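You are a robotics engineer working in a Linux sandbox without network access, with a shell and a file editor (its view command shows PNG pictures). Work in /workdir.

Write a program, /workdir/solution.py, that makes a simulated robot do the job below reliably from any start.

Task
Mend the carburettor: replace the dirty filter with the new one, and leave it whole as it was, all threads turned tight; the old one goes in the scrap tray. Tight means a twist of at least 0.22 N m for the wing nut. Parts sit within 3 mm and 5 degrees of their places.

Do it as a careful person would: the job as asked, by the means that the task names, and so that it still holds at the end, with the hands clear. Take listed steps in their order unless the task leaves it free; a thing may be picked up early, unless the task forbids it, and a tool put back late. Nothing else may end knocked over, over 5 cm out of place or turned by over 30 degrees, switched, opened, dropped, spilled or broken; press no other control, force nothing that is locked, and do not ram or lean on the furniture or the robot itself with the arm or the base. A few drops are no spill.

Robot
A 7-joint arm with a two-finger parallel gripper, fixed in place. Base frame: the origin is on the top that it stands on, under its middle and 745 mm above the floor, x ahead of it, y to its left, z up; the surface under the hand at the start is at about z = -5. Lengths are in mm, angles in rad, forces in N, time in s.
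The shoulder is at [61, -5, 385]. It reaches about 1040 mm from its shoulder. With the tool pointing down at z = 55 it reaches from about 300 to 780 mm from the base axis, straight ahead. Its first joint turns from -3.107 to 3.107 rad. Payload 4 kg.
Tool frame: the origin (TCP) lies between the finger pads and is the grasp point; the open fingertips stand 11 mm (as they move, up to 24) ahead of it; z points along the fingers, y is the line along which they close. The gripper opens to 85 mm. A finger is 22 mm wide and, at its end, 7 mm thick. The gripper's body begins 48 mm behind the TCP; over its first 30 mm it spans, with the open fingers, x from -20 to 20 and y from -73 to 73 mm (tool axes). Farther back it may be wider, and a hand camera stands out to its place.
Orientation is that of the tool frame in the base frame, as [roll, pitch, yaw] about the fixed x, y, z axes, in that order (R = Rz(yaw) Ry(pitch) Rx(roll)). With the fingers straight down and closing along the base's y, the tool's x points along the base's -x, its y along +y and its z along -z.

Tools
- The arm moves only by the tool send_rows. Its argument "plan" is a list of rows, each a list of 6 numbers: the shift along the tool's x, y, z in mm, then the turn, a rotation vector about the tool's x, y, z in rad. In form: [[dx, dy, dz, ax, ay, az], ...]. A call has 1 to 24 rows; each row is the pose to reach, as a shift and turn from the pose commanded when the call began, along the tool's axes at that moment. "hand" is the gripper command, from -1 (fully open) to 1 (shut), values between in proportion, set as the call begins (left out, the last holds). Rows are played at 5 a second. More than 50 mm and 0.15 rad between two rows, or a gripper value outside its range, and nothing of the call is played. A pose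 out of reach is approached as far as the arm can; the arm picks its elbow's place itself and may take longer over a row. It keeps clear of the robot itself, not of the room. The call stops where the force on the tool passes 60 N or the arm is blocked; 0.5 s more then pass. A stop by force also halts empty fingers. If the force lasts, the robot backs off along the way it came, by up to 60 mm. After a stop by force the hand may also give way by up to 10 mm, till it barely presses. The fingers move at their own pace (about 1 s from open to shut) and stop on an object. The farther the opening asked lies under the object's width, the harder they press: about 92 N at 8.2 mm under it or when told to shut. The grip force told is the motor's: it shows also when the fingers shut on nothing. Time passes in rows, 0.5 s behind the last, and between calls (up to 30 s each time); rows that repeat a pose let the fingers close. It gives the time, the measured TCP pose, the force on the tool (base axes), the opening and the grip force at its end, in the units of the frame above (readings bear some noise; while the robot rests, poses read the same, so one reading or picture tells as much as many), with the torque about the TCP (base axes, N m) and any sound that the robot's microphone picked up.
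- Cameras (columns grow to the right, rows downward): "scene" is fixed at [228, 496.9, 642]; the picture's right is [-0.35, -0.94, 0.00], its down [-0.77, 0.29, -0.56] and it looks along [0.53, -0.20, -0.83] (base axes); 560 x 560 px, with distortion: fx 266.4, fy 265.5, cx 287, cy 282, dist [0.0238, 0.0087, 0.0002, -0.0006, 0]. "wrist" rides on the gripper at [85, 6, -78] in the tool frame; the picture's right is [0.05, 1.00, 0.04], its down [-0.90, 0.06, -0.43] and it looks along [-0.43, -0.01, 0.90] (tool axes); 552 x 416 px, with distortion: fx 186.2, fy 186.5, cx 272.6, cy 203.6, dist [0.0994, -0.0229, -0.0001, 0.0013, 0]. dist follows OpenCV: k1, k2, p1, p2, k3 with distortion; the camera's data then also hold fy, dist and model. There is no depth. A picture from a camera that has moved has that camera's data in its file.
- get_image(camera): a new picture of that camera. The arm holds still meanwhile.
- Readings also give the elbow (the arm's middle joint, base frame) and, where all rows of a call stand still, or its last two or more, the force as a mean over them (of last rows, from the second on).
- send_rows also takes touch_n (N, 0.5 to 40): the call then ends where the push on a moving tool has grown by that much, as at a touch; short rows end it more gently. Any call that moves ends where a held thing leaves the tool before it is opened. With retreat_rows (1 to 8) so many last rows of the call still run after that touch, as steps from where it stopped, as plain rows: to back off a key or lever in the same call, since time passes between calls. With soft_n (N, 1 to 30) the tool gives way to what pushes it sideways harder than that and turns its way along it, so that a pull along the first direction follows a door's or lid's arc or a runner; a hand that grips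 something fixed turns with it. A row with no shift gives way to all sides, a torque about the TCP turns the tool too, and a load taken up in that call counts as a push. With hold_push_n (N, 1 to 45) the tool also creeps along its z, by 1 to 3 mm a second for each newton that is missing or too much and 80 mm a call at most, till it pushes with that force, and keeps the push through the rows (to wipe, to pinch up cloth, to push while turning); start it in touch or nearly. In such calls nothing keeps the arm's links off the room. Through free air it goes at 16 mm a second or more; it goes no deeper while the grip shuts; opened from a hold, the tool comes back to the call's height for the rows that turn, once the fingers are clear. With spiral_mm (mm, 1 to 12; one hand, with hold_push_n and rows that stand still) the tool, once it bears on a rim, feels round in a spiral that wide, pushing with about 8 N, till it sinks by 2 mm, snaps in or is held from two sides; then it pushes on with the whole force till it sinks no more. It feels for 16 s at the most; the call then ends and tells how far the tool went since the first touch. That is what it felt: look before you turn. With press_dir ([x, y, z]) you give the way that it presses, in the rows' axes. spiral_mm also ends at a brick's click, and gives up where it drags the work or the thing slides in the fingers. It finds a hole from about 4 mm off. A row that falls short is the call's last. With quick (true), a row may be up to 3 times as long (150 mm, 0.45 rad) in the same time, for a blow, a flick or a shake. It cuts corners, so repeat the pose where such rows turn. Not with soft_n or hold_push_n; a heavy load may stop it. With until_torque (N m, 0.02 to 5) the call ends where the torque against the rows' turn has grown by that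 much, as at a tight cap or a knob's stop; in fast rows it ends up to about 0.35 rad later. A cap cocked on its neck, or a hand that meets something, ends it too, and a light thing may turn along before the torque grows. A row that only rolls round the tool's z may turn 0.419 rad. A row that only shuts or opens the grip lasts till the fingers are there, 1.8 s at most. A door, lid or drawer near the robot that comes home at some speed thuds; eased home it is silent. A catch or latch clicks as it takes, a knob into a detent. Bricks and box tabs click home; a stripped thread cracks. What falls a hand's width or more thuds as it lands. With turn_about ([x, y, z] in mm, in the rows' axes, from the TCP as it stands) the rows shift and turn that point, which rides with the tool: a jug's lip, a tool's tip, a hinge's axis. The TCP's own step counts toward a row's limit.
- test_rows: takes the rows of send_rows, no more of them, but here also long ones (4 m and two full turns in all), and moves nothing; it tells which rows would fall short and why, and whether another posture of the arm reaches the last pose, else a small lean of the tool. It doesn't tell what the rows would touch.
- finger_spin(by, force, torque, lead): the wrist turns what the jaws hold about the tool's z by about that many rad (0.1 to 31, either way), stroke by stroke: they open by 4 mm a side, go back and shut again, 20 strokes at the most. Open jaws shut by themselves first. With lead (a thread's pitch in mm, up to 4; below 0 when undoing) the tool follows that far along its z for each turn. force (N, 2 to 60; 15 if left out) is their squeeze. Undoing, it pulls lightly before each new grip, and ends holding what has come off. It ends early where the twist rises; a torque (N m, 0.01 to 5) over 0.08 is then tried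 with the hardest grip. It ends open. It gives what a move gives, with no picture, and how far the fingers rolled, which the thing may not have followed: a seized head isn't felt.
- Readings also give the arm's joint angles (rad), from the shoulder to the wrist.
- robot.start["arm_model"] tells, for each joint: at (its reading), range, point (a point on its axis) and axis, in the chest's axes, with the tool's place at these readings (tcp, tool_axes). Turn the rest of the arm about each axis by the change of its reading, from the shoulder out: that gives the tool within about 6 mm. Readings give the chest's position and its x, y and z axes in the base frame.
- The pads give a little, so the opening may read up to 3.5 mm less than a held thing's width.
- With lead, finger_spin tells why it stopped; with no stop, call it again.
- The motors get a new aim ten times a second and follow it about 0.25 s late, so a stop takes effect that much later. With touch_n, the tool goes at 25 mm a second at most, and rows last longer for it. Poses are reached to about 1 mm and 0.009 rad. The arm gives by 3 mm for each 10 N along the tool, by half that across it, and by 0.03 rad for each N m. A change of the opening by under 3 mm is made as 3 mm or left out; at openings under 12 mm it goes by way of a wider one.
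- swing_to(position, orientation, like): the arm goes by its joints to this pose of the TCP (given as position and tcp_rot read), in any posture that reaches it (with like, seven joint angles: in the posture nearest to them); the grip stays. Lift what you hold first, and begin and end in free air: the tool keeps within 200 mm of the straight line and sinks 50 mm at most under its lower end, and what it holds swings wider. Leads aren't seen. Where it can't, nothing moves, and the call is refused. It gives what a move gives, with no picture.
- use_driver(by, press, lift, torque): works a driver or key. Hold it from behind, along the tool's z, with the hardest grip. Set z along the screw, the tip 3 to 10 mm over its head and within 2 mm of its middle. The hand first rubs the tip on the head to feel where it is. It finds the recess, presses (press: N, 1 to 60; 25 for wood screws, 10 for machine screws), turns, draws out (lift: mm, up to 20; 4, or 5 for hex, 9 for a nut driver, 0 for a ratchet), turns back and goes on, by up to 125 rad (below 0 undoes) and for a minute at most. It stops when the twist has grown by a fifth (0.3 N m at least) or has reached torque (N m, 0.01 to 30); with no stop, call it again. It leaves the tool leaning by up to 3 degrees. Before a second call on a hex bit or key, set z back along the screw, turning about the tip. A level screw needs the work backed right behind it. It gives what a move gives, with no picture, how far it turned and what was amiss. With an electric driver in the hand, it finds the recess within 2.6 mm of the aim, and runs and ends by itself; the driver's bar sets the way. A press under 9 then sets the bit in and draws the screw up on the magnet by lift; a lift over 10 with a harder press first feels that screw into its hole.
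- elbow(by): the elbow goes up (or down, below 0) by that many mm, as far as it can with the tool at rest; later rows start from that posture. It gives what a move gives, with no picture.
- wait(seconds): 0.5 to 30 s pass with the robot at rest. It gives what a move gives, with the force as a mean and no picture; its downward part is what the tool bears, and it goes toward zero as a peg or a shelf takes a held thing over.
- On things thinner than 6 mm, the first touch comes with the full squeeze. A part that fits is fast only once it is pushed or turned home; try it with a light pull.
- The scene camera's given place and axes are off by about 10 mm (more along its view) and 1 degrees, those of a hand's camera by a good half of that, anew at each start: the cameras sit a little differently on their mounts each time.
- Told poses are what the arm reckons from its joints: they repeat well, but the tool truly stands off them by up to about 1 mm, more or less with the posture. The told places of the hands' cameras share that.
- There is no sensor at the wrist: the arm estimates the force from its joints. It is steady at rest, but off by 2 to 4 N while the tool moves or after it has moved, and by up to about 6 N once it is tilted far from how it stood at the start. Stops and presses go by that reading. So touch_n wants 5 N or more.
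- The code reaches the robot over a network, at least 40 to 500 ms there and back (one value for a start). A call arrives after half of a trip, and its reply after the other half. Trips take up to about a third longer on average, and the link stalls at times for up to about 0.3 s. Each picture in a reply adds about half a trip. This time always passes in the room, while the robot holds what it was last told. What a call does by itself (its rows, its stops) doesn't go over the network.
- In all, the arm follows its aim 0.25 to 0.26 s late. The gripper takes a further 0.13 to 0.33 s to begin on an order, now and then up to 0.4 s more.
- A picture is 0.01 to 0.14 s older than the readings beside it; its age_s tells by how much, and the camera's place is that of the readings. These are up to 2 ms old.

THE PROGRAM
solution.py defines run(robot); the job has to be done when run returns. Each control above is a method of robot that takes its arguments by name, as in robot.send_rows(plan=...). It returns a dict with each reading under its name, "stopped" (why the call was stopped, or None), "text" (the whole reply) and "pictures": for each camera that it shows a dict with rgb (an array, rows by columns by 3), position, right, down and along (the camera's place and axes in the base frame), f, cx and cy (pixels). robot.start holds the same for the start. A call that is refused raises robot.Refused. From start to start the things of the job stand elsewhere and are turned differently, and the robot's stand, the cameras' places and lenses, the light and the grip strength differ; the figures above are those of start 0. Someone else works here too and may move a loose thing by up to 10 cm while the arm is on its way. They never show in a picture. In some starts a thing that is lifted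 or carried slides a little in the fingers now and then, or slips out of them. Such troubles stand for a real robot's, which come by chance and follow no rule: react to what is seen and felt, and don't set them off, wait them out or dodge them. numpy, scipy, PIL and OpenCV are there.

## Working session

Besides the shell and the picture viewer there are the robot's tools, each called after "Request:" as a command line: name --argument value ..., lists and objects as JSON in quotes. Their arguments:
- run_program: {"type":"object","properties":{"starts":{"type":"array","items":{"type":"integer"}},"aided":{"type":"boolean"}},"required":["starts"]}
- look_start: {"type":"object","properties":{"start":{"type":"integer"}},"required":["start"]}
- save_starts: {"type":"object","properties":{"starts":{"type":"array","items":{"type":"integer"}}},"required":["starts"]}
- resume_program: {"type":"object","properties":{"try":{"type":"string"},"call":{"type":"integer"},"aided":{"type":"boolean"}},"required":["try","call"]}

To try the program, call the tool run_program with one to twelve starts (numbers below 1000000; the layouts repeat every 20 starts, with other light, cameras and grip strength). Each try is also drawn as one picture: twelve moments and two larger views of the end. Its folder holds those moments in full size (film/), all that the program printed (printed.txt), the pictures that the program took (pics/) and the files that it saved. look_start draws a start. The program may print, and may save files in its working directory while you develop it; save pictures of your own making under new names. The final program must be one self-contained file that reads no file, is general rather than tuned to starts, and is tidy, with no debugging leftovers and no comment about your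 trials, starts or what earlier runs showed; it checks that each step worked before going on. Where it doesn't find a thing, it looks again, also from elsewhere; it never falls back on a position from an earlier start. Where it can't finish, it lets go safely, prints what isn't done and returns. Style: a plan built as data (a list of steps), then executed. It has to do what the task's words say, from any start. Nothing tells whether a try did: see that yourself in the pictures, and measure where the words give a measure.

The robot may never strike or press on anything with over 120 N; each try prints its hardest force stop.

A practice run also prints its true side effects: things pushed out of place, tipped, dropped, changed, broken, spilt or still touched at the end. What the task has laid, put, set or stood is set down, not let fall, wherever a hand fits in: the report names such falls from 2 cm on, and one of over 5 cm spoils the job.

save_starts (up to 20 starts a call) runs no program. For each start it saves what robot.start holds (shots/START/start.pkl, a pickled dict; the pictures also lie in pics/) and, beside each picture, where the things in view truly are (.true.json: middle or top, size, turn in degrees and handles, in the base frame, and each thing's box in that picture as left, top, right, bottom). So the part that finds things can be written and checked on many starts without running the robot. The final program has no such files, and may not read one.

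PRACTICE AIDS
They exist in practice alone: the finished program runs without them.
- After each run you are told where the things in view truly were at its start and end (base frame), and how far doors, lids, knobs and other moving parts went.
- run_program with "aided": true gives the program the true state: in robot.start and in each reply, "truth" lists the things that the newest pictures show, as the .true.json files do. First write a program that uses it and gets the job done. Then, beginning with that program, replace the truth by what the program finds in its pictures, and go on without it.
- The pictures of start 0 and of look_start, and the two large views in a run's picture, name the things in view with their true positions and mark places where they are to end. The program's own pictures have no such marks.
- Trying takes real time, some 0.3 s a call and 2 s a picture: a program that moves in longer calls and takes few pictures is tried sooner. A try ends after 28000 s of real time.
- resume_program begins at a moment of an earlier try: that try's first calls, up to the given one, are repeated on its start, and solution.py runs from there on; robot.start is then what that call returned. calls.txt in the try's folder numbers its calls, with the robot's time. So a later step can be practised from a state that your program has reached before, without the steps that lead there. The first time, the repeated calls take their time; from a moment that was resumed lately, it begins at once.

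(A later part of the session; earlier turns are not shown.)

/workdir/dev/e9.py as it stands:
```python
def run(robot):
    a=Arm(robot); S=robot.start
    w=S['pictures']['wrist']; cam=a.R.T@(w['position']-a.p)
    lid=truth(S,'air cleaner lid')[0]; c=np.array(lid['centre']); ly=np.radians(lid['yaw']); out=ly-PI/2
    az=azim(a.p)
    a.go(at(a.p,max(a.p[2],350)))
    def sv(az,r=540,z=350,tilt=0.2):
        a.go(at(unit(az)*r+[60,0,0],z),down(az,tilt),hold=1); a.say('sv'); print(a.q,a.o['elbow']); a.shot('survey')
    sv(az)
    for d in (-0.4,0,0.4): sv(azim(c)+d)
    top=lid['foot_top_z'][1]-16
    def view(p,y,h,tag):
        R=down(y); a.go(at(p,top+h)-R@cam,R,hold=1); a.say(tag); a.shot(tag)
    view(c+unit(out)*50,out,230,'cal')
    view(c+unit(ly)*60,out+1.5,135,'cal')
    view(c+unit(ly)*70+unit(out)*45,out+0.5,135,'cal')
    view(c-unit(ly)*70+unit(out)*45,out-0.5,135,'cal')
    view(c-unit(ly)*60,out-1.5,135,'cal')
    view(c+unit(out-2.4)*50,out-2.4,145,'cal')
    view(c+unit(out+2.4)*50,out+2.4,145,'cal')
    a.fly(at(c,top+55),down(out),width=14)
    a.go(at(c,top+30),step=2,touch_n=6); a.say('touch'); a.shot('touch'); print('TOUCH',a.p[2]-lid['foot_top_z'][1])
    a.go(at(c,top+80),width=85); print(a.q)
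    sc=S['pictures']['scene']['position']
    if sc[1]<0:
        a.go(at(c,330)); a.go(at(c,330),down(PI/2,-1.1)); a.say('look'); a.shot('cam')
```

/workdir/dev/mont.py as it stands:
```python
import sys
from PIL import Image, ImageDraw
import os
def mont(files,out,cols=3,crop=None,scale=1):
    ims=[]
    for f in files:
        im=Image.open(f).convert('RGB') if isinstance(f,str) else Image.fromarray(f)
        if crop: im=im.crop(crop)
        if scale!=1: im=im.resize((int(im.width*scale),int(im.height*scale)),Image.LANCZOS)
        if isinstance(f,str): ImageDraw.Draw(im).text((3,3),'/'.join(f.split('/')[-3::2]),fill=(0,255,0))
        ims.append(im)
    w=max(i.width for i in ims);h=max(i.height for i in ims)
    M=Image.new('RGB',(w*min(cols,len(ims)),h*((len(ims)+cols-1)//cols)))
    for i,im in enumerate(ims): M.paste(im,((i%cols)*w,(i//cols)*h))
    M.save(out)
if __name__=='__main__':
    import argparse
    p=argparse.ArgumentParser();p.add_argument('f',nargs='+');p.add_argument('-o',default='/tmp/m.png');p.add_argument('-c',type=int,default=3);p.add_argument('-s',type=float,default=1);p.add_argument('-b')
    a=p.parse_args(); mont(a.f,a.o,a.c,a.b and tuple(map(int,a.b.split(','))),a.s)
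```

Request:
run_program --starts '[1,4,5,6,10,16]' --aided true

```text
start 1: the program ran to its end; ended at 52 s after 28 calls; force stops 0; side effects: none; picture: runs/010_start1/film.png
truly, at the start (base frame, mm): new filter middle [526.0, -394.0, 15.0], turned -121.0 degrees; air cleaner lid middle [585.0, -231.0, 114.0], turned 92.0 degrees; wing nut middle [587.0, -288.0, 120.0], turned 92.0 degrees; wing nut middle [582.0, -174.0, 121.0], turned -126.0 degrees; dirty filter middle [585.0, -231.0, 86.0], turned 92.0 degrees; scrap tray top [576.0, 35.0, -2.0], turned 96.0 degrees; carburettor leaflet middle [273.0, -138.0, 127.0], turned 90.0 degrees; scrap tray middle [576.0, 35.0, 10.0], turned 96.0 degrees
truly, at the end (base frame, mm): new filter middle [526.0, -394.0, 15.0], turned -121.0 degrees; air cleaner lid middle [585.0, -231.0, 114.0], turned 92.0 degrees; wing nut middle [587.0, -288.0, 120.0], turned 92.0 degrees; wing nut middle [582.0, -174.0, 121.0], turned -126.0 degrees; dirty filter middle [585.0, -231.0, 86.0], turned 92.0 degrees; scrap tray top [576.0, 35.0, -2.0], turned 96.0 degrees; scrap tray middle [576.0, 35.0, 10.0], turned 96.0 degrees; carburettor leaflet middle [273.0, -138.0, 127.0], turned 90.0 degrees; white lens middle [589.0, -610.0, 17.0], turned 137.0 degrees
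## sv t 6.6 p [ 575.2 -163.4  350.1] e [0.5 0.  0.1] yaw -17.8 F [-0.4, 0.3, 0.0] Mz -0.04 w 85.3 g 0.0 q7 0.052
[-0.227, 0.454, 0.124, 1.475, -0.066, 1.019, 0.052] [239.1, -47.0, 762.9]
## sv t 9.7 p [ 430.1 -392.8  349.1] e [-0.5 -0.  -0.9] yaw -46.6 F [0.7, 0.3, 0.2] Mz -0.02 w 85.3 g 0.0 q7 0.141
[-0.628, 0.457, 0.293, 1.485, -0.169, 1.021, 0.141] [208.0, -114.8, 762.1]
## sv t 12.7 p [ 553.9 -217.   349.9] e [-0.4  0.5 -0.1] yaw -24.1 F [0.0, 0.1, 0.6] Mz -0.02 w 85.3 g 0.1 q7 0.068
[-0.311, 0.449, 0.161, 1.485, -0.089, 1.011, 0.068] [233.0, -61.0, 763.9]
## sv t 15.5 p [600.   -7.1 349.5] e [ 0.1  0.7 -0.5] yaw -0.7 F [0.2, -0.4, 1.0] Mz -0.03 w 85.3 g 0.0 q7 0.009
[0.002, 0.452, 0.023, 1.475, -0.009, 1.014, 0.009] [244.0, -5.1, 763.1]
## cal t 18.6 p [ 549.2 -229.4  265.9] e [-0.8 -0.5 -0.3] yaw 1.9 F [-0.4, 1.1, 1.1] Mz 0.01 w 85.3 g 0.0 q7 0.497
## cal t 22.5 p [ 576.8 -256.   170.9] e [ 0.2 -0.2 -0.3] yaw 88.0 F [0.0, 0.3, 0.6] Mz -0.09 w 85.3 g 0.0 q7 1.789
## cal t 25.7 p [ 552.5 -199.4  171.2] e [-0.3  0.5  0. ] yaw 30.7 F [1.5, -1.5, 1.1] Mz -0.04 w 85.3 g 0.0 q7 0.873
## cal t 29.0 p [ 557.9 -258.6  171.3] e [-0.1 -0.2  0.1] yaw -27.0 F [0.3, 1.7, 0.4] Mz -0.05 w 85.3 g 0.1 q7 0.143
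## cal t 32.2 p [ 582.1 -206.   170.8] e [ 0.7  0.2 -0.4] yaw -84.0 F [-0.1, -1.8, 0.0] Mz 0.01 w 85.3 g 0.0 q7 -0.792
## cal t 35.3 p [ 612.  -209.   181.3] e [-0.2 -0.1  0.1] yaw -135.8 F [-0.2, -0.8, 0.7] Mz 0.07 w 85.3 g 0.0 q7 -1.611
## cal t 39.2 p [ 609.3 -256.   181.4] e [-0.1  0.2  0.2] yaw 139.4 F [-0.3, 2.0, 0.3] Mz -0.04 w 85.3 g 0.0 q7 -2.909
## touch t 50.1 p [ 585.1 -230.9  150. ] e [0.1 0.1 0. ] yaw 1.9 F [-0.4, 0.2, 1.6] Mz 0.04 w 14.0 g 0.2 q7 0.504 stopped in row 11: the force on the tool changed by as much as was asked; the commanded pose now lies on the r
TOUCH 24.0
[-0.372, 0.822, 0.086, 1.325, -0.073, 0.995, 0.503]

start 4: the program ran to its end; ended at 43 s after 28 calls; force stops 0; side effects: none; picture: runs/010_start4/film.png
truly, at the start (base frame, mm): new filter middle [663.0, -486.0, 12.0], turned 125.0 degrees; air cleaner lid middle [627.0, -282.0, 111.0], turned 86.0 degrees; wing nut middle [623.0, -339.0, 117.0], turned -171.0 degrees; wing nut middle [632.0, -224.0, 118.0], turned 52.0 degrees; dirty filter middle [627.0, -282.0, 83.0], turned 86.0 degrees; scrap tray top [642.0, -18.0, -6.0], turned 87.0 degrees; blue kit box inner wall middle [157.0, -435.0, -8.0], turned to -0.0 degrees (shut 90.0, open 0.0); blue kit box wall top middle [141.0, -457.0, -8.0], turned to -0.0 degrees (shut 90.0, open 0.0); hub bearing middle [94.0, -335.0, 1.0], turned -83.0 degrees; blue kit box front wall middle [124.0, -479.0, -8.0], turned to -0.0 degrees (shut 90.0, open 0.0); kit box leaflet middle [338.0, -641.0, 123.0], turned -94.0 degrees; blue kit box left front ear middle [212.0, -546.0, -8.0], turned to -0.0 degrees (shut 90.0, open 0.0); dust cap middle [139.0, -241.0, 1.0], turned -85.0 degrees; blue kit box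 right front ear middle [36.0, -410.0, -8.0], turned to -0.0 degrees (shut 90.0, open 0.0); carburettor leaflet middle [375.0, -142.0, 123.0], turned 97.0 degrees; axle nut middle [1.0, -351.0, -1.0], turned -35.0 degrees
truly, at the end (base frame, mm): new filter middle [663.0, -486.0, 12.0], turned 125.0 degrees; air cleaner lid middle [628.0, -282.0, 111.0], turned 86.0 degrees; wing nut middle [623.0, -339.0, 117.0], turned -171.0 degrees; wing nut middle [632.0, -224.0, 118.0], turned 52.0 degrees; dirty filter middle [627.0, -282.0, 83.0], turned 86.0 degrees; scrap tray top [642.0, -18.0, -6.0], turned 87.0 degrees; carburettor leaflet middle [375.0, -142.0, 123.0], turned 97.0 degrees; scrap tray middle [642.0, -18.0, 6.0], turned 87.0 degrees
truly, parts that move: blue kit box inner wall turns from 90 (shut) to 0 (open) degrees: -0 at the start, -0 to -0 on the way, -0 at the end; blue kit box wall top turns from 90 (shut) to 0 (open) degrees: -0 at the start, -0 to -0 on the way, -0 at the end; blue kit box front wall turns from 90 (shut) to 0 (open) degrees: -0 at the start, -0 to -0 on the way, -0 at the end; blue kit box left front ear turns from 90 (shut) to 0 (open) degrees: -0 at the start, -0 to -0 on the way, -0 at the end; blue kit box right front ear turns from 90 (shut) to 0 (open) degrees: -0 at the start, -0 to -0 on the way, -0 at the end; blue kit box left side turns from 90 (shut) to 0 (open) degrees: 0 at the start, 0 to 0 on the way, 0 at the end
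## sv t 4.7 p [ 267.4 -498.3  349.4] e [-0.3  0.1 -0.6] yaw -67.5 F [0.0, 0.5, 2.2] Mz -0.06 w 85.0 g 0.0 q7 -0.169
[-1.415, 0.483, -0.37, 1.466, 0.213, 1.028, -0.169] [84.0, -192.0, 758.0]
## sv t 6.5 p [ 411.9 -409.7  349.9] e [ 0.2  0.1 -0.1] yaw -49.6 F [-0.9, 0.5, 1.9] Mz -0.26 w 85.0 g 0.2 q7 -0.218
[-1.157, 0.499, -0.464, 1.463, 0.274, 1.038, -0.218] [134.0, -184.1, 756.0]
## sv t 8.6 p [ 543.9 -240.8  349.5] e [ 0.4 -0.3 -0.5] yaw -26.7 F [-1.0, 0.5, 0.5] Mz -0.18 w 85.0 g 0.1 q7 -0.274
[-0.819, 0.52, -0.571, 1.459, 0.347, 1.052, -0.274] [196.1, -154.9, 752.1]
## sv t 10.7 p [599.5 -33.2 350. ] e [0.5 0.  0. ] yaw -3.5 F [-0.5, -0.6, 2.1] Mz -0.19 w 85.0 g 0.1 q7 -0.319
[-0.469, 0.543, -0.667, 1.456, 0.41, 1.072, -0.319] [248.0, -103.0, 747.1]
## cal t 13.1 p [ 599.4 -282.   258.9] e [-0.1 -0.4  0.2] yaw -4.3 F [0.0, 1.0, 0.7] Mz -0.15 w 85.0 g 0.0 q7 0.133
## cal t 16.1 p [ 621.2 -299.3  163.4] e [-0.7 -0.2 -0.3] yaw 81.7 F [-0.7, 0.4, 0.8] Mz -0.09 w 85.0 g 0.0 q7 1.515
## cal t 18.5 p [ 607.2 -249.5  163.4] e [ 0.2 -0.5 -0.3] yaw 24.5 F [-0.2, 0.2, 1.4] Mz -0.12 w 85.0 g 0.0 q7 0.483
## cal t 20.9 p [ 600.8 -314.8  163.6] e [-0.1 -0.3 -0.1] yaw -32.7 F [-0.9, 0.6, -0.3] Mz -0.07 w 85.0 g 0.1 q7 -0.272
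## cal t 23.4 p [ 621.4 -264.7  163.7] e [ 0.2 -0.4 -0. ] yaw -90.1 F [-0.4, 0.0, 0.4] Mz 0.08 w 85.0 g 0.0 q7 -1.241
## cal t 25.6 p [ 647.7 -263.4  173.4] e [ 0.1  0.3 -0.3] yaw -141.6 F [-1.5, 0.5, 1.2] Mz -0.29 w 85.0 g 0.0 q7 -2.044
## cal t 34.0 p [ 646.9 -301.1  173.8] e [-0.2 -0.2  0.1] yaw 133.6 F [-1.2, 1.4, 0.2] Mz -0.03 w 85.0 g 0.1 q7 2.435
## touch t 41.1 p [ 627.5 -282.2  147.5] e [ 0.5 -0.2  0. ] yaw -4.1 F [0.1, 0.3, 0.5] Mz -0.1 w 14.0 g 0.0 q7 0.14 stopped in row 11: the force on the tool changed by as much as was asked; the commanded pose now lies on the r
TOUCH 24.5
[-0.654, 1.019, -0.473, 1.009, 0.431, 1.203, 0.155]

start 5: the program ran to its end; ended at 51 s after 31 calls; force stops 0; side effects: none; picture: runs/010_start5/film.png
truly, at the start (base frame, mm): new filter middle [616.0, -438.0, 17.0], turned -16.0 degrees; air cleaner lid middle [570.0, -283.0, 120.0], turned 89.0 degrees; wing nut middle [568.0, -342.0, 127.0], turned 179.0 degrees; wing nut middle [571.0, -223.0, 126.0], turned 89.0 degrees; dirty filter middle [570.0, -283.0, 90.0], turned 89.0 degrees; scrap tray top [583.0, -17.0, -2.0], turned 80.0 degrees; carburettor leaflet middle [347.0, -190.0, 127.0], turned 80.0 degrees; kit box leaflet middle [299.0, -656.0, 127.0], turned -91.0 degrees
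truly, at the end (base frame, mm): new filter middle [616.0, -438.0, 17.0], turned -16.0 degrees; air cleaner lid middle [570.0, -283.0, 120.0], turned 89.0 degrees; wing nut middle [568.0, -342.0, 127.0], turned 179.0 degrees; wing nut middle [571.0, -223.0, 126.0], turned 89.0 degrees; dirty filter middle [570.0, -283.0, 90.0], turned 89.0 degrees; scrap tray top [583.0, -17.0, -2.0], turned 80.0 degrees; carburettor leaflet middle [347.0, -190.0, 127.0], turned 80.0 degrees; scrap tray middle [583.0, -17.0, 10.0], turned 80.0 degrees
truly, parts that move: blue kit box left front ear turns from 90 (shut) to 0 (open) degrees: -0 at the start, -0 to -0 on the way, -0 at the end
## sv t 5.5 p [ 345.9 -458.5  350.7] e [-0.5 -0.7  0.7] yaw -57.8 F [1.0, 0.2, -0.5] Mz 0.17 w 85.2 g 0.1 q7 -0.15
[-1.237, 0.478, -0.344, 1.468, 0.199, 1.023, -0.15] [116.9, -183.1, 758.9]
## sv t 6.9 p [ 393.2 -424.8  350.2] e [0.3 0.4 0.2] yaw -51.8 F [-0.8, -1.2, 0.1] Mz 0.05 w 85.2 g 0.1 q7 -0.178
[-1.166, 0.485, -0.398, 1.47, 0.23, 1.026, -0.178] [130.9, -180.0, 758.1]
## sv t 9.0 p [ 532.5 -262.2  350.3] e [ 0.3 -0.2  0.3] yaw -29.0 F [0.3, -3.2, 1.3] Mz 0.22 w 85.2 g 0.1 q7 -0.236
[-0.834, 0.508, -0.515, 1.459, 0.304, 1.045, -0.236] [191.1, -154.0, 754.1]
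## sv t 11.4 p [596.5 -57.3 350.1] e [-0.4  0.2  0.1] yaw -6.2 F [1.0, -2.1, 0.7] Mz 0.21 w 85.2 g 0.2 q7 -0.297
[-0.49, 0.527, -0.616, 1.463, 0.377, 1.058, -0.297] [240.8, -103.9, 750.0]
## cal t 13.9 p [ 536.6 -287.4  267.8] e [-1.  -0.2  0.1] yaw -1.0 F [-0.1, -2.3, 0.0] Mz 0.13 w 85.2 g 0.1 q7 0.222
## cal t 17.1 p [ 568.4 -305.7  172.6] e [-0.1 -0.3 -0.1] yaw 85.2 F [1.4, 0.0, 0.2] Mz 0.14 w 85.2 g 0.1 q7 1.546
## cal t 19.7 p [ 545.4 -256.7  172.7] e [-0.1 -0.5 -0. ] yaw 27.7 F [0.4, -2.3, -0.3] Mz 0.09 w 85.2 g 0.1 q7 0.531
## cal t 22.3 p [ 539.8 -317.   173.4] e [-0.1  0.2  0.7] yaw -29.9 F [1.3, -1.7, -0.9] Mz 0.01 w 85.2 g 0.0 q7 -0.197
## cal t 24.9 p [ 559.9 -261.5  173.2] e [ 0.1 -0.4  0.5] yaw -86.8 F [-0.8, -2.5, -1.2] Mz 0.13 w 85.2 g 0.2 q7 -1.129
## cal t 27.3 p [ 590.7 -257.8  183.2] e [-0.3  0.2  0.5] yaw -138.6 F [-2.0, -2.1, -0.3] Mz 0.11 w 85.2 g 0.0 q7 -1.915
## cal t 35.9 p [ 596.4 -301.7  182.8] e [-0.3  0.1  0.1] yaw 136.7 F [-0.3, -0.3, 0.6] Mz 0.12 w 85.2 g 0.0 q7 2.407
## touch t 43.0 p [ 569.5 -283.6  157.1] e [-0.5 -0.6  0. ] yaw -0.9 F [0.0, -0.1, 1.0] Mz 0.03 w 14.0 g 0.0 q7 0.185 stopped in row 11: the force on the tool changed by as much as was asked; the commanded pose now lies on the r
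TOUCH 24.099999999999994
[-0.75, 0.899, -0.494, 1.257, 0.431, 1.089, 0.202]
## look t 50.9 p [ 569.9 -282.5  330.3] e [-0.1  0.5  0.3] yaw 90.1 F [-1.8, -3.0, -1.6] Mz 0.47 w 85.2 g 0.1 q7 0.803

start 6: the program ran to its end; ended at 55 s after 32 calls; force stops 0; side effects: none; picture: runs/010_start6/film.png
truly, at the start (base frame, mm): new filter middle [159.0, -776.0, 20.0], turned -53.0 degrees; air cleaner lid middle [271.0, -634.0, 124.0], turned 44.0 degrees; wing nut middle [228.0, -676.0, 130.0], turned 44.0 degrees; wing nut middle [315.0, -593.0, 131.0], turned 79.0 degrees; dirty filter middle [271.0, -634.0, 94.0], turned 44.0 degrees; scrap tray top [464.0, -497.0, 2.0], turned 56.0 degrees; carburettor leaflet middle [210.0, -395.0, 131.0], turned 35.0 degrees; hub bearing middle [-81.0, -381.0, 10.0], turned -80.0 degrees; dust cap middle [-77.0, -285.0, 9.0], turned -86.0 degrees
truly, at the end (base frame, mm): new filter middle [159.0, -776.0, 20.0], turned -53.0 degrees; air cleaner lid middle [272.0, -635.0, 124.0], turned 44.0 degrees; wing nut middle [228.0, -676.0, 130.0], turned 44.0 degrees; wing nut middle [315.0, -593.0, 131.0], turned 79.0 degrees; scrap tray top [464.0, -497.0, 2.0], turned 56.0 degrees; carburettor leaflet middle [210.0, -395.0, 131.0], turned 35.0 degrees; scrap tray middle [464.0, -497.0, 13.0], turned 56.0 degrees
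truly, parts that move: blue kit box inner wall turns from 90 (shut) to 0 (open) degrees: -0 at the start, -0 to -0 on the way, -0 at the end; blue kit box wall top turns from 90 (shut) to 0 (open) degrees: -0 at the start, -0 to -0 on the way, -0 at the end; blue kit box front wall turns from 90 (shut) to 0 (open) degrees: -0 at the start, -0 to -0 on the way, -0 at the end
## sv t 4.5 p [  42.  -539.9  350. ] e [ 0.2 -0.2  0. ] yaw -91.8 F [0.9, 0.4, 0.3] Mz 0.01 w 85.0 g 0.1 q7 -0.115
[-1.766, 0.469, -0.25, 1.468, 0.147, 1.021, -0.115] [17.9, -184.0, 760.9]
## sv t 6.2 p [  17.3 -538.   349.9] e [-0.2  0.3 -0.1] yaw -94.6 F [1.4, -0.6, 0.7] Mz -0.17 w 85.0 g 0.1 q7 -0.108
[-1.798, 0.466, -0.229, 1.471, 0.136, 1.018, -0.108] [12.0, -181.9, 761.0]
## sv t 8.8 p [ 231.1 -512.1  349.7] e [ 0.6  0.3 -0.3] yaw -71.6 F [-1.0, -1.1, 1.3] Mz -0.04 w 85.0 g 0.0 q7 -0.175
[-1.496, 0.487, -0.382, 1.461, 0.222, 1.035, -0.175] [68.9, -195.2, 758.2]
## sv t 11.5 p [ 416.9 -404.5  350.5] e [0.3 1.  0.5] yaw -48.8 F [0.6, -0.4, 1.8] Mz -0.23 w 85.0 g 0.0 q7 -0.236
[-1.166, 0.504, -0.501, 1.459, 0.297, 1.047, -0.236] [134.1, -187.1, 755.0]
## cal t 14.6 p [ 248.7 -611.9  271.6] e [-0.1 -0.2  0.3] yaw -45.8 F [-0.2, 0.1, 1.2] Mz -0.08 w 85.0 g 0.2 q7 0.305
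## cal t 18.2 p [ 252.2 -644.6  176.7] e [0.2 0.4 0.4] yaw 40.0 F [-0.2, 0.2, 1.2] Mz 0.02 w 85.0 g 0.1 q7 1.731
## cal t 21.3 p [ 275.2 -593.8  176.7] e [0.5 0.1 0.4] yaw -17.2 F [-1.1, 0.4, 0.3] Mz -0.13 w 85.0 g 0.0 q7 0.675
## cal t 24.4 p [ 230.1 -636.5  176.1] e [ 0.2  0.1 -0.2] yaw -74.7 F [0.0, -0.4, 1.7] Mz -0.09 w 85.0 g 0.1 q7 -0.115
## cal t 27.4 p [ 282.4 -614.4  177. ] e [0.5 0.4 0.7] yaw -132.0 F [-0.2, -0.9, 0.9] Mz -0.02 w 85.0 g 0.1 q7 -1.117
## cal t 30.3 p [ 303.1 -635.   186.6] e [0.7 0.4 0.3] yaw 176.4 F [-0.9, 0.9, 0.6] Mz -0.07 w 85.0 g 0.1 q7 -1.953
## cal t 39.7 p [ 272.1 -665.3  186.4] e [-0.2  0.1  0.1] yaw 91.4 F [0.6, 0.0, 2.8] Mz 0.0 w 85.0 g 0.1 q7 2.686
## touch t 47.6 p [ 271.2 -634.1  160.9] e [ 0.2 -0.1  0. ] yaw -46.0 F [0.3, 0.4, 1.4] Mz 0.02 w 14.0 g 0.0 q7 0.332 stopped in row 11: the force on the tool changed by as much as was asked; the commanded pose now lies on the r
TOUCH 23.900000000000006
[-1.339, 1.065, -0.267, 0.791, 0.243, 1.304, 0.34]
## look t 53.9 p [ 271.4 -633.1  330.1] e [0.4 0.9 0.1] yaw -24.8 F [0.4, 0.4, 1.8] Mz -0.07 w 85.0 g 0.0 q7 0.7

start 10: the program ran to its end; ended at 51 s after 29 calls; force stops 0; side effects: none; picture: runs/010_start10/film.png
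truly, at the start (base frame, mm): new filter middle [671.0, -323.0, 19.0], turned -76.0 degrees; air cleaner lid middle [646.0, -132.0, 121.0], turned 92.0 degrees; wing nut middle [648.0, -191.0, 127.0], turned -83.0 degrees; wing nut middle [644.0, -73.0, 126.0], turned 92.0 degrees; dirty filter middle [646.0, -132.0, 91.0], turned 92.0 degrees; scrap tray top [656.0, 137.0, 0.0], turned 91.0 degrees; carburettor leaflet middle [337.0, -70.0, 129.0], turned 88.0 degrees; scrap tray middle [656.0, 137.0, 11.0], turned 91.0 degrees
truly, at the end (base frame, mm): new filter middle [671.0, -323.0, 19.0], turned -76.0 degrees; air cleaner lid middle [646.0, -132.0, 121.0], turned 92.0 degrees; wing nut middle [648.0, -191.0, 127.0], turned -83.0 degrees; wing nut middle [644.0, -73.0, 126.0], turned 92.0 degrees; dirty filter middle [646.0, -132.0, 91.0], turned 92.0 degrees; scrap tray top [656.0, 137.0, 0.0], turned 91.0 degrees; carburettor leaflet middle [337.0, -70.0, 129.0], turned 88.0 degrees; scrap tray middle [656.0, 137.0, 11.0], turned 91.0 degrees; white lens middle [634.0, -530.0, 23.0], turned 128.0 degrees
## sv t 7.2 p [599.8  14.8 349.9] e [ 0.  -0.2 -0.1] yaw 1.7 F [-0.8, -4.1, -1.3] Mz 0.07 w 85.2 g 0.0 q7 -0.271
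[2.691, -0.522, 2.457, 1.496, 0.394, 1.052, -0.271] [253.1, -75.3, 752.0]
## sv t 10.4 p [ 498.8 -314.6  349.2] e [-0.2 -0.2 -0.8] yaw -35.7 F [-1.6, -1.0, -1.0] Mz -0.13 w 85.2 g 0.0 q7 -0.194
[2.128, -0.494, 2.608, 1.489, 0.297, 1.035, -0.194] [178.1, -158.1, 756.7]
## sv t 13.0 p [ 586.3 -118.4  349.7] e [-0.5  0.3 -0.3] yaw -12.6 F [-1.5, -1.6, -1.2] Mz -0.08 w 85.2 g 0.1 q7 -0.251
[2.463, -0.515, 2.492, 1.491, 0.37, 1.052, -0.251] [229.0, -114.9, 753.0]
## sv t 15.5 p [591.4  96.3 350.3] e [-0.   0.5  0.3] yaw 10.1 F [-1.2, -0.3, 0.0] Mz -0.09 w 85.2 g 0.1 q7 -0.314
[2.805, -0.539, 2.386, 1.494, 0.442, 1.068, -0.314] [266.0, -54.0, 748.0]
## cal t 17.9 p [ 613.7 -129.1  268.9] e [-0.2 -0.4 -0.1] yaw 2.0 F [-1.7, -1.7, 0.6] Mz -0.1 w 85.2 g 0.1 q7 -0.031
## cal t 21.3 p [ 636.2 -153.6  173.6] e [-0.3  0.2 -0.4] yaw 88.0 F [-1.4, -1.6, -0.9] Mz -0.06 w 85.2 g 0.0 q7 1.307
## cal t 24.2 p [615.4 -98.  174. ] e [-0.4  0.4 -0. ] yaw 30.7 F [-2.3, -1.6, -1.1] Mz -0.18 w 85.2 g 0.0 q7 0.281
## cal t 27.0 p [ 622.  -159.5  174.1] e [-0.2  0.2  0.1] yaw -26.7 F [-1.9, -1.5, -1.1] Mz -0.09 w 85.2 g 0.0 q7 -0.497
## cal t 29.8 p [ 643.7 -109.3  173.7] e [-0.1  0.7 -0.3] yaw -84.0 F [-2.2, 0.4, -1.1] Mz -0.07 w 85.2 g 0.0 q7 -1.59
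## cal t 32.5 p [ 671.8 -112.4  183.4] e [-0.1  0.4 -0.6] yaw -135.6 F [-1.8, -1.7, -1.0] Mz -0.07 w 85.2 g 0.0 q7 -2.449
## cal t 41.4 p [ 667.1 -155.9  183.5] e [-0.3  0.2 -0.5] yaw 139.6 F [-3.3, -0.5, -0.3] Mz -0.15 w 85.2 g 0.0 q7 2.112
## touch t 48.9 p [ 645.5 -131.7  157.6] e [-0.5  0.3  0. ] yaw 2.0 F [-2.9, -1.8, -0.6] Mz -0.08 w 14.0 g 0.0 q7 -0.293 stopped in row 11: the force on the tool changed by as much as was asked; the commanded pose now lies on the r
TOUCH 24.599999999999994
[2.443, -1.101, 2.082, 1.215, 0.934, 1.316, -0.272]

start 16: the program ran to its end; ended at 49 s after 28 calls; force stops 0; side effects: none; picture: runs/010_start16/film.png
truly, at the start (base frame, mm): new filter middle [740.0, 185.0, 16.0], turned -132.0 degrees; air cleaner lid middle [552.0, 342.0, 114.0], turned 136.0 degrees; wing nut middle [593.0, 302.0, 121.0], turned 80.0 degrees; wing nut middle [512.0, 381.0, 119.0], turned 136.0 degrees; dirty filter middle [552.0, 342.0, 86.0], turned 136.0 degrees; scrap tray top [384.0, 520.0, -2.0], turned 140.0 degrees; carburettor leaflet middle [277.0, 287.0, 127.0], turned 125.0 degrees; scrap tray middle [384.0, 520.0, 9.0], turned 140.0 degrees
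truly, at the end (base frame, mm): new filter middle [740.0, 185.0, 16.0], turned -132.0 degrees; air cleaner lid middle [553.0, 342.0, 114.0], turned 136.0 degrees; wing nut middle [593.0, 302.0, 121.0], turned 80.0 degrees; wing nut middle [512.0, 381.0, 119.0], turned 136.0 degrees; dirty filter middle [552.0, 342.0, 86.0], turned 136.0 degrees; scrap tray top [384.0, 520.0, -2.0], turned 140.0 degrees; carburettor leaflet middle [277.0, 287.0, 127.0], turned 125.0 degrees; scrap tray middle [384.0, 520.0, 9.0], turned 140.0 degrees
truly, parts that move: blue kit box left front ear turns from 90 (shut) to 0 (open) degrees: -0 at the start, -0 to -0 on the way, -0 at the end
## sv t 6.2 p [483.3 335.5 350.6] e [-0.4  0.7  0.6] yaw 38.5 F [0.1, -0.8, -0.8] Mz 0.04 w 85.3 g 0.1 q7 0.154
[0.876, 0.457, 0.323, 1.485, -0.185, 1.023, 0.154] [184.1, 140.0, 762.0]
## sv t 8.8 p [588.2 111.6 349.6] e [-0.2  0.4 -0.4] yaw 12.0 F [-1.8, 0.4, -1.2] Mz 0.05 w 85.3 g 0.1 q7 0.234
[0.529, 0.476, 0.503, 1.489, -0.283, 1.044, 0.234] [232.1, 93.0, 757.0]
## sv t 11.4 p [502.9 308.7 350.1] e [-0.5  0.5  0.1] yaw 34.8 F [-0.8, -1.3, -0.6] Mz 0.02 w 85.3 g 0.1 q7 0.171
[0.846, 0.459, 0.37, 1.492, -0.209, 1.023, 0.171] [189.0, 137.0, 761.1]
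## sv t 13.9 p [347.7 457.  349.7] e [-0.7  0.4 -0.3] yaw 57.7 F [-0.2, -1.2, -0.3] Mz 0.1 w 85.3 g 0.1 q7 0.105
[1.164, 0.456, 0.239, 1.478, -0.131, 1.025, 0.105] [139.0, 169.1, 761.9]
## cal t 16.4 p [524.8 321.8 262.1] e [-0.1  0.4  0.2] yaw 46.3 F [-0.6, -1.4, -0.7] Mz -0.02 w 85.3 g 0.2 q7 0.354
## cal t 19.8 p [560.9 318.3 167.4] e [0.  0.3 0.5] yaw 132.1 F [0.4, -0.3, -1.1] Mz 0.08 w 85.3 g 0.1 q7 1.682
## cal t 22.7 p [505.5 344.5 167.2] e [-0.3  0.8  0.3] yaw 74.5 F [-1.1, -0.6, -0.6] Mz -0.02 w 85.3 g 0.0 q7 0.763
## cal t 25.6 p [552.1 305.9 167.1] e [-0.1  0.1  0.2] yaw 17.4 F [-0.9, -1.2, 0.4] Mz -0.01 w 85.3 g 0.1 q7 0.021
## cal t 28.4 p [533.4 358.9 166.8] e [-1.   0.9 -0.1] yaw -39.9 F [-1.0, 0.2, 0.4] Mz 0.12 w 85.3 g 0.1 q7 -0.96
## cal t 30.9 p [557.9 376.1 176.5] e [-0.2  0.6 -0.4] yaw -91.6 F [-1.5, -0.5, -0.7] Mz 0.11 w 85.3 g 0.0 q7 -1.822
## cal t 39.8 p [585.9 339.  177. ] e [-0.   0.1  0.1] yaw -176.4 F [-0.8, -0.1, -0.6] Mz 0.12 w 85.3 g 0.1 q7 2.51
## touch t 47.4 p [552.1 342.5 150.2] e [0.1 0.5 0. ] yaw 46.2 F [0.0, -0.8, -0.8] Mz 0.1 w 14.0 g 0.0 q7 0.412 stopped in row 11: the force on the tool changed by as much as was asked; the commanded pose now lies on the r
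TOUCH 24.19999999999999
[0.773, 0.89, 0.34, 1.215, -0.298, 1.082, 0.394]
```

```bash
cd /workdir && cat > dev/quiet.py <<'E'
import builtins
def print(*a,**k):
    with open('trace.txt','a') as f: builtins.print(*a,file=f,**k)
E
sed -i 's/if sc\[1\]<0:/if False:/' dev/e9.py
cat dev/quiet.py dev/lib1.py dev/e9.py > solution.py
python3 dev/mont.py $(ls runs/010_start5/pics/*_wrist.png | sed -n '3,5p;14p') $(ls runs/010_start6/pics/*_wrist.png | sed -n '3,6p') $(ls runs/010_start4/pics/*_wrist.png | sed -n '4p') -c 3
```

```text
(no output)
```

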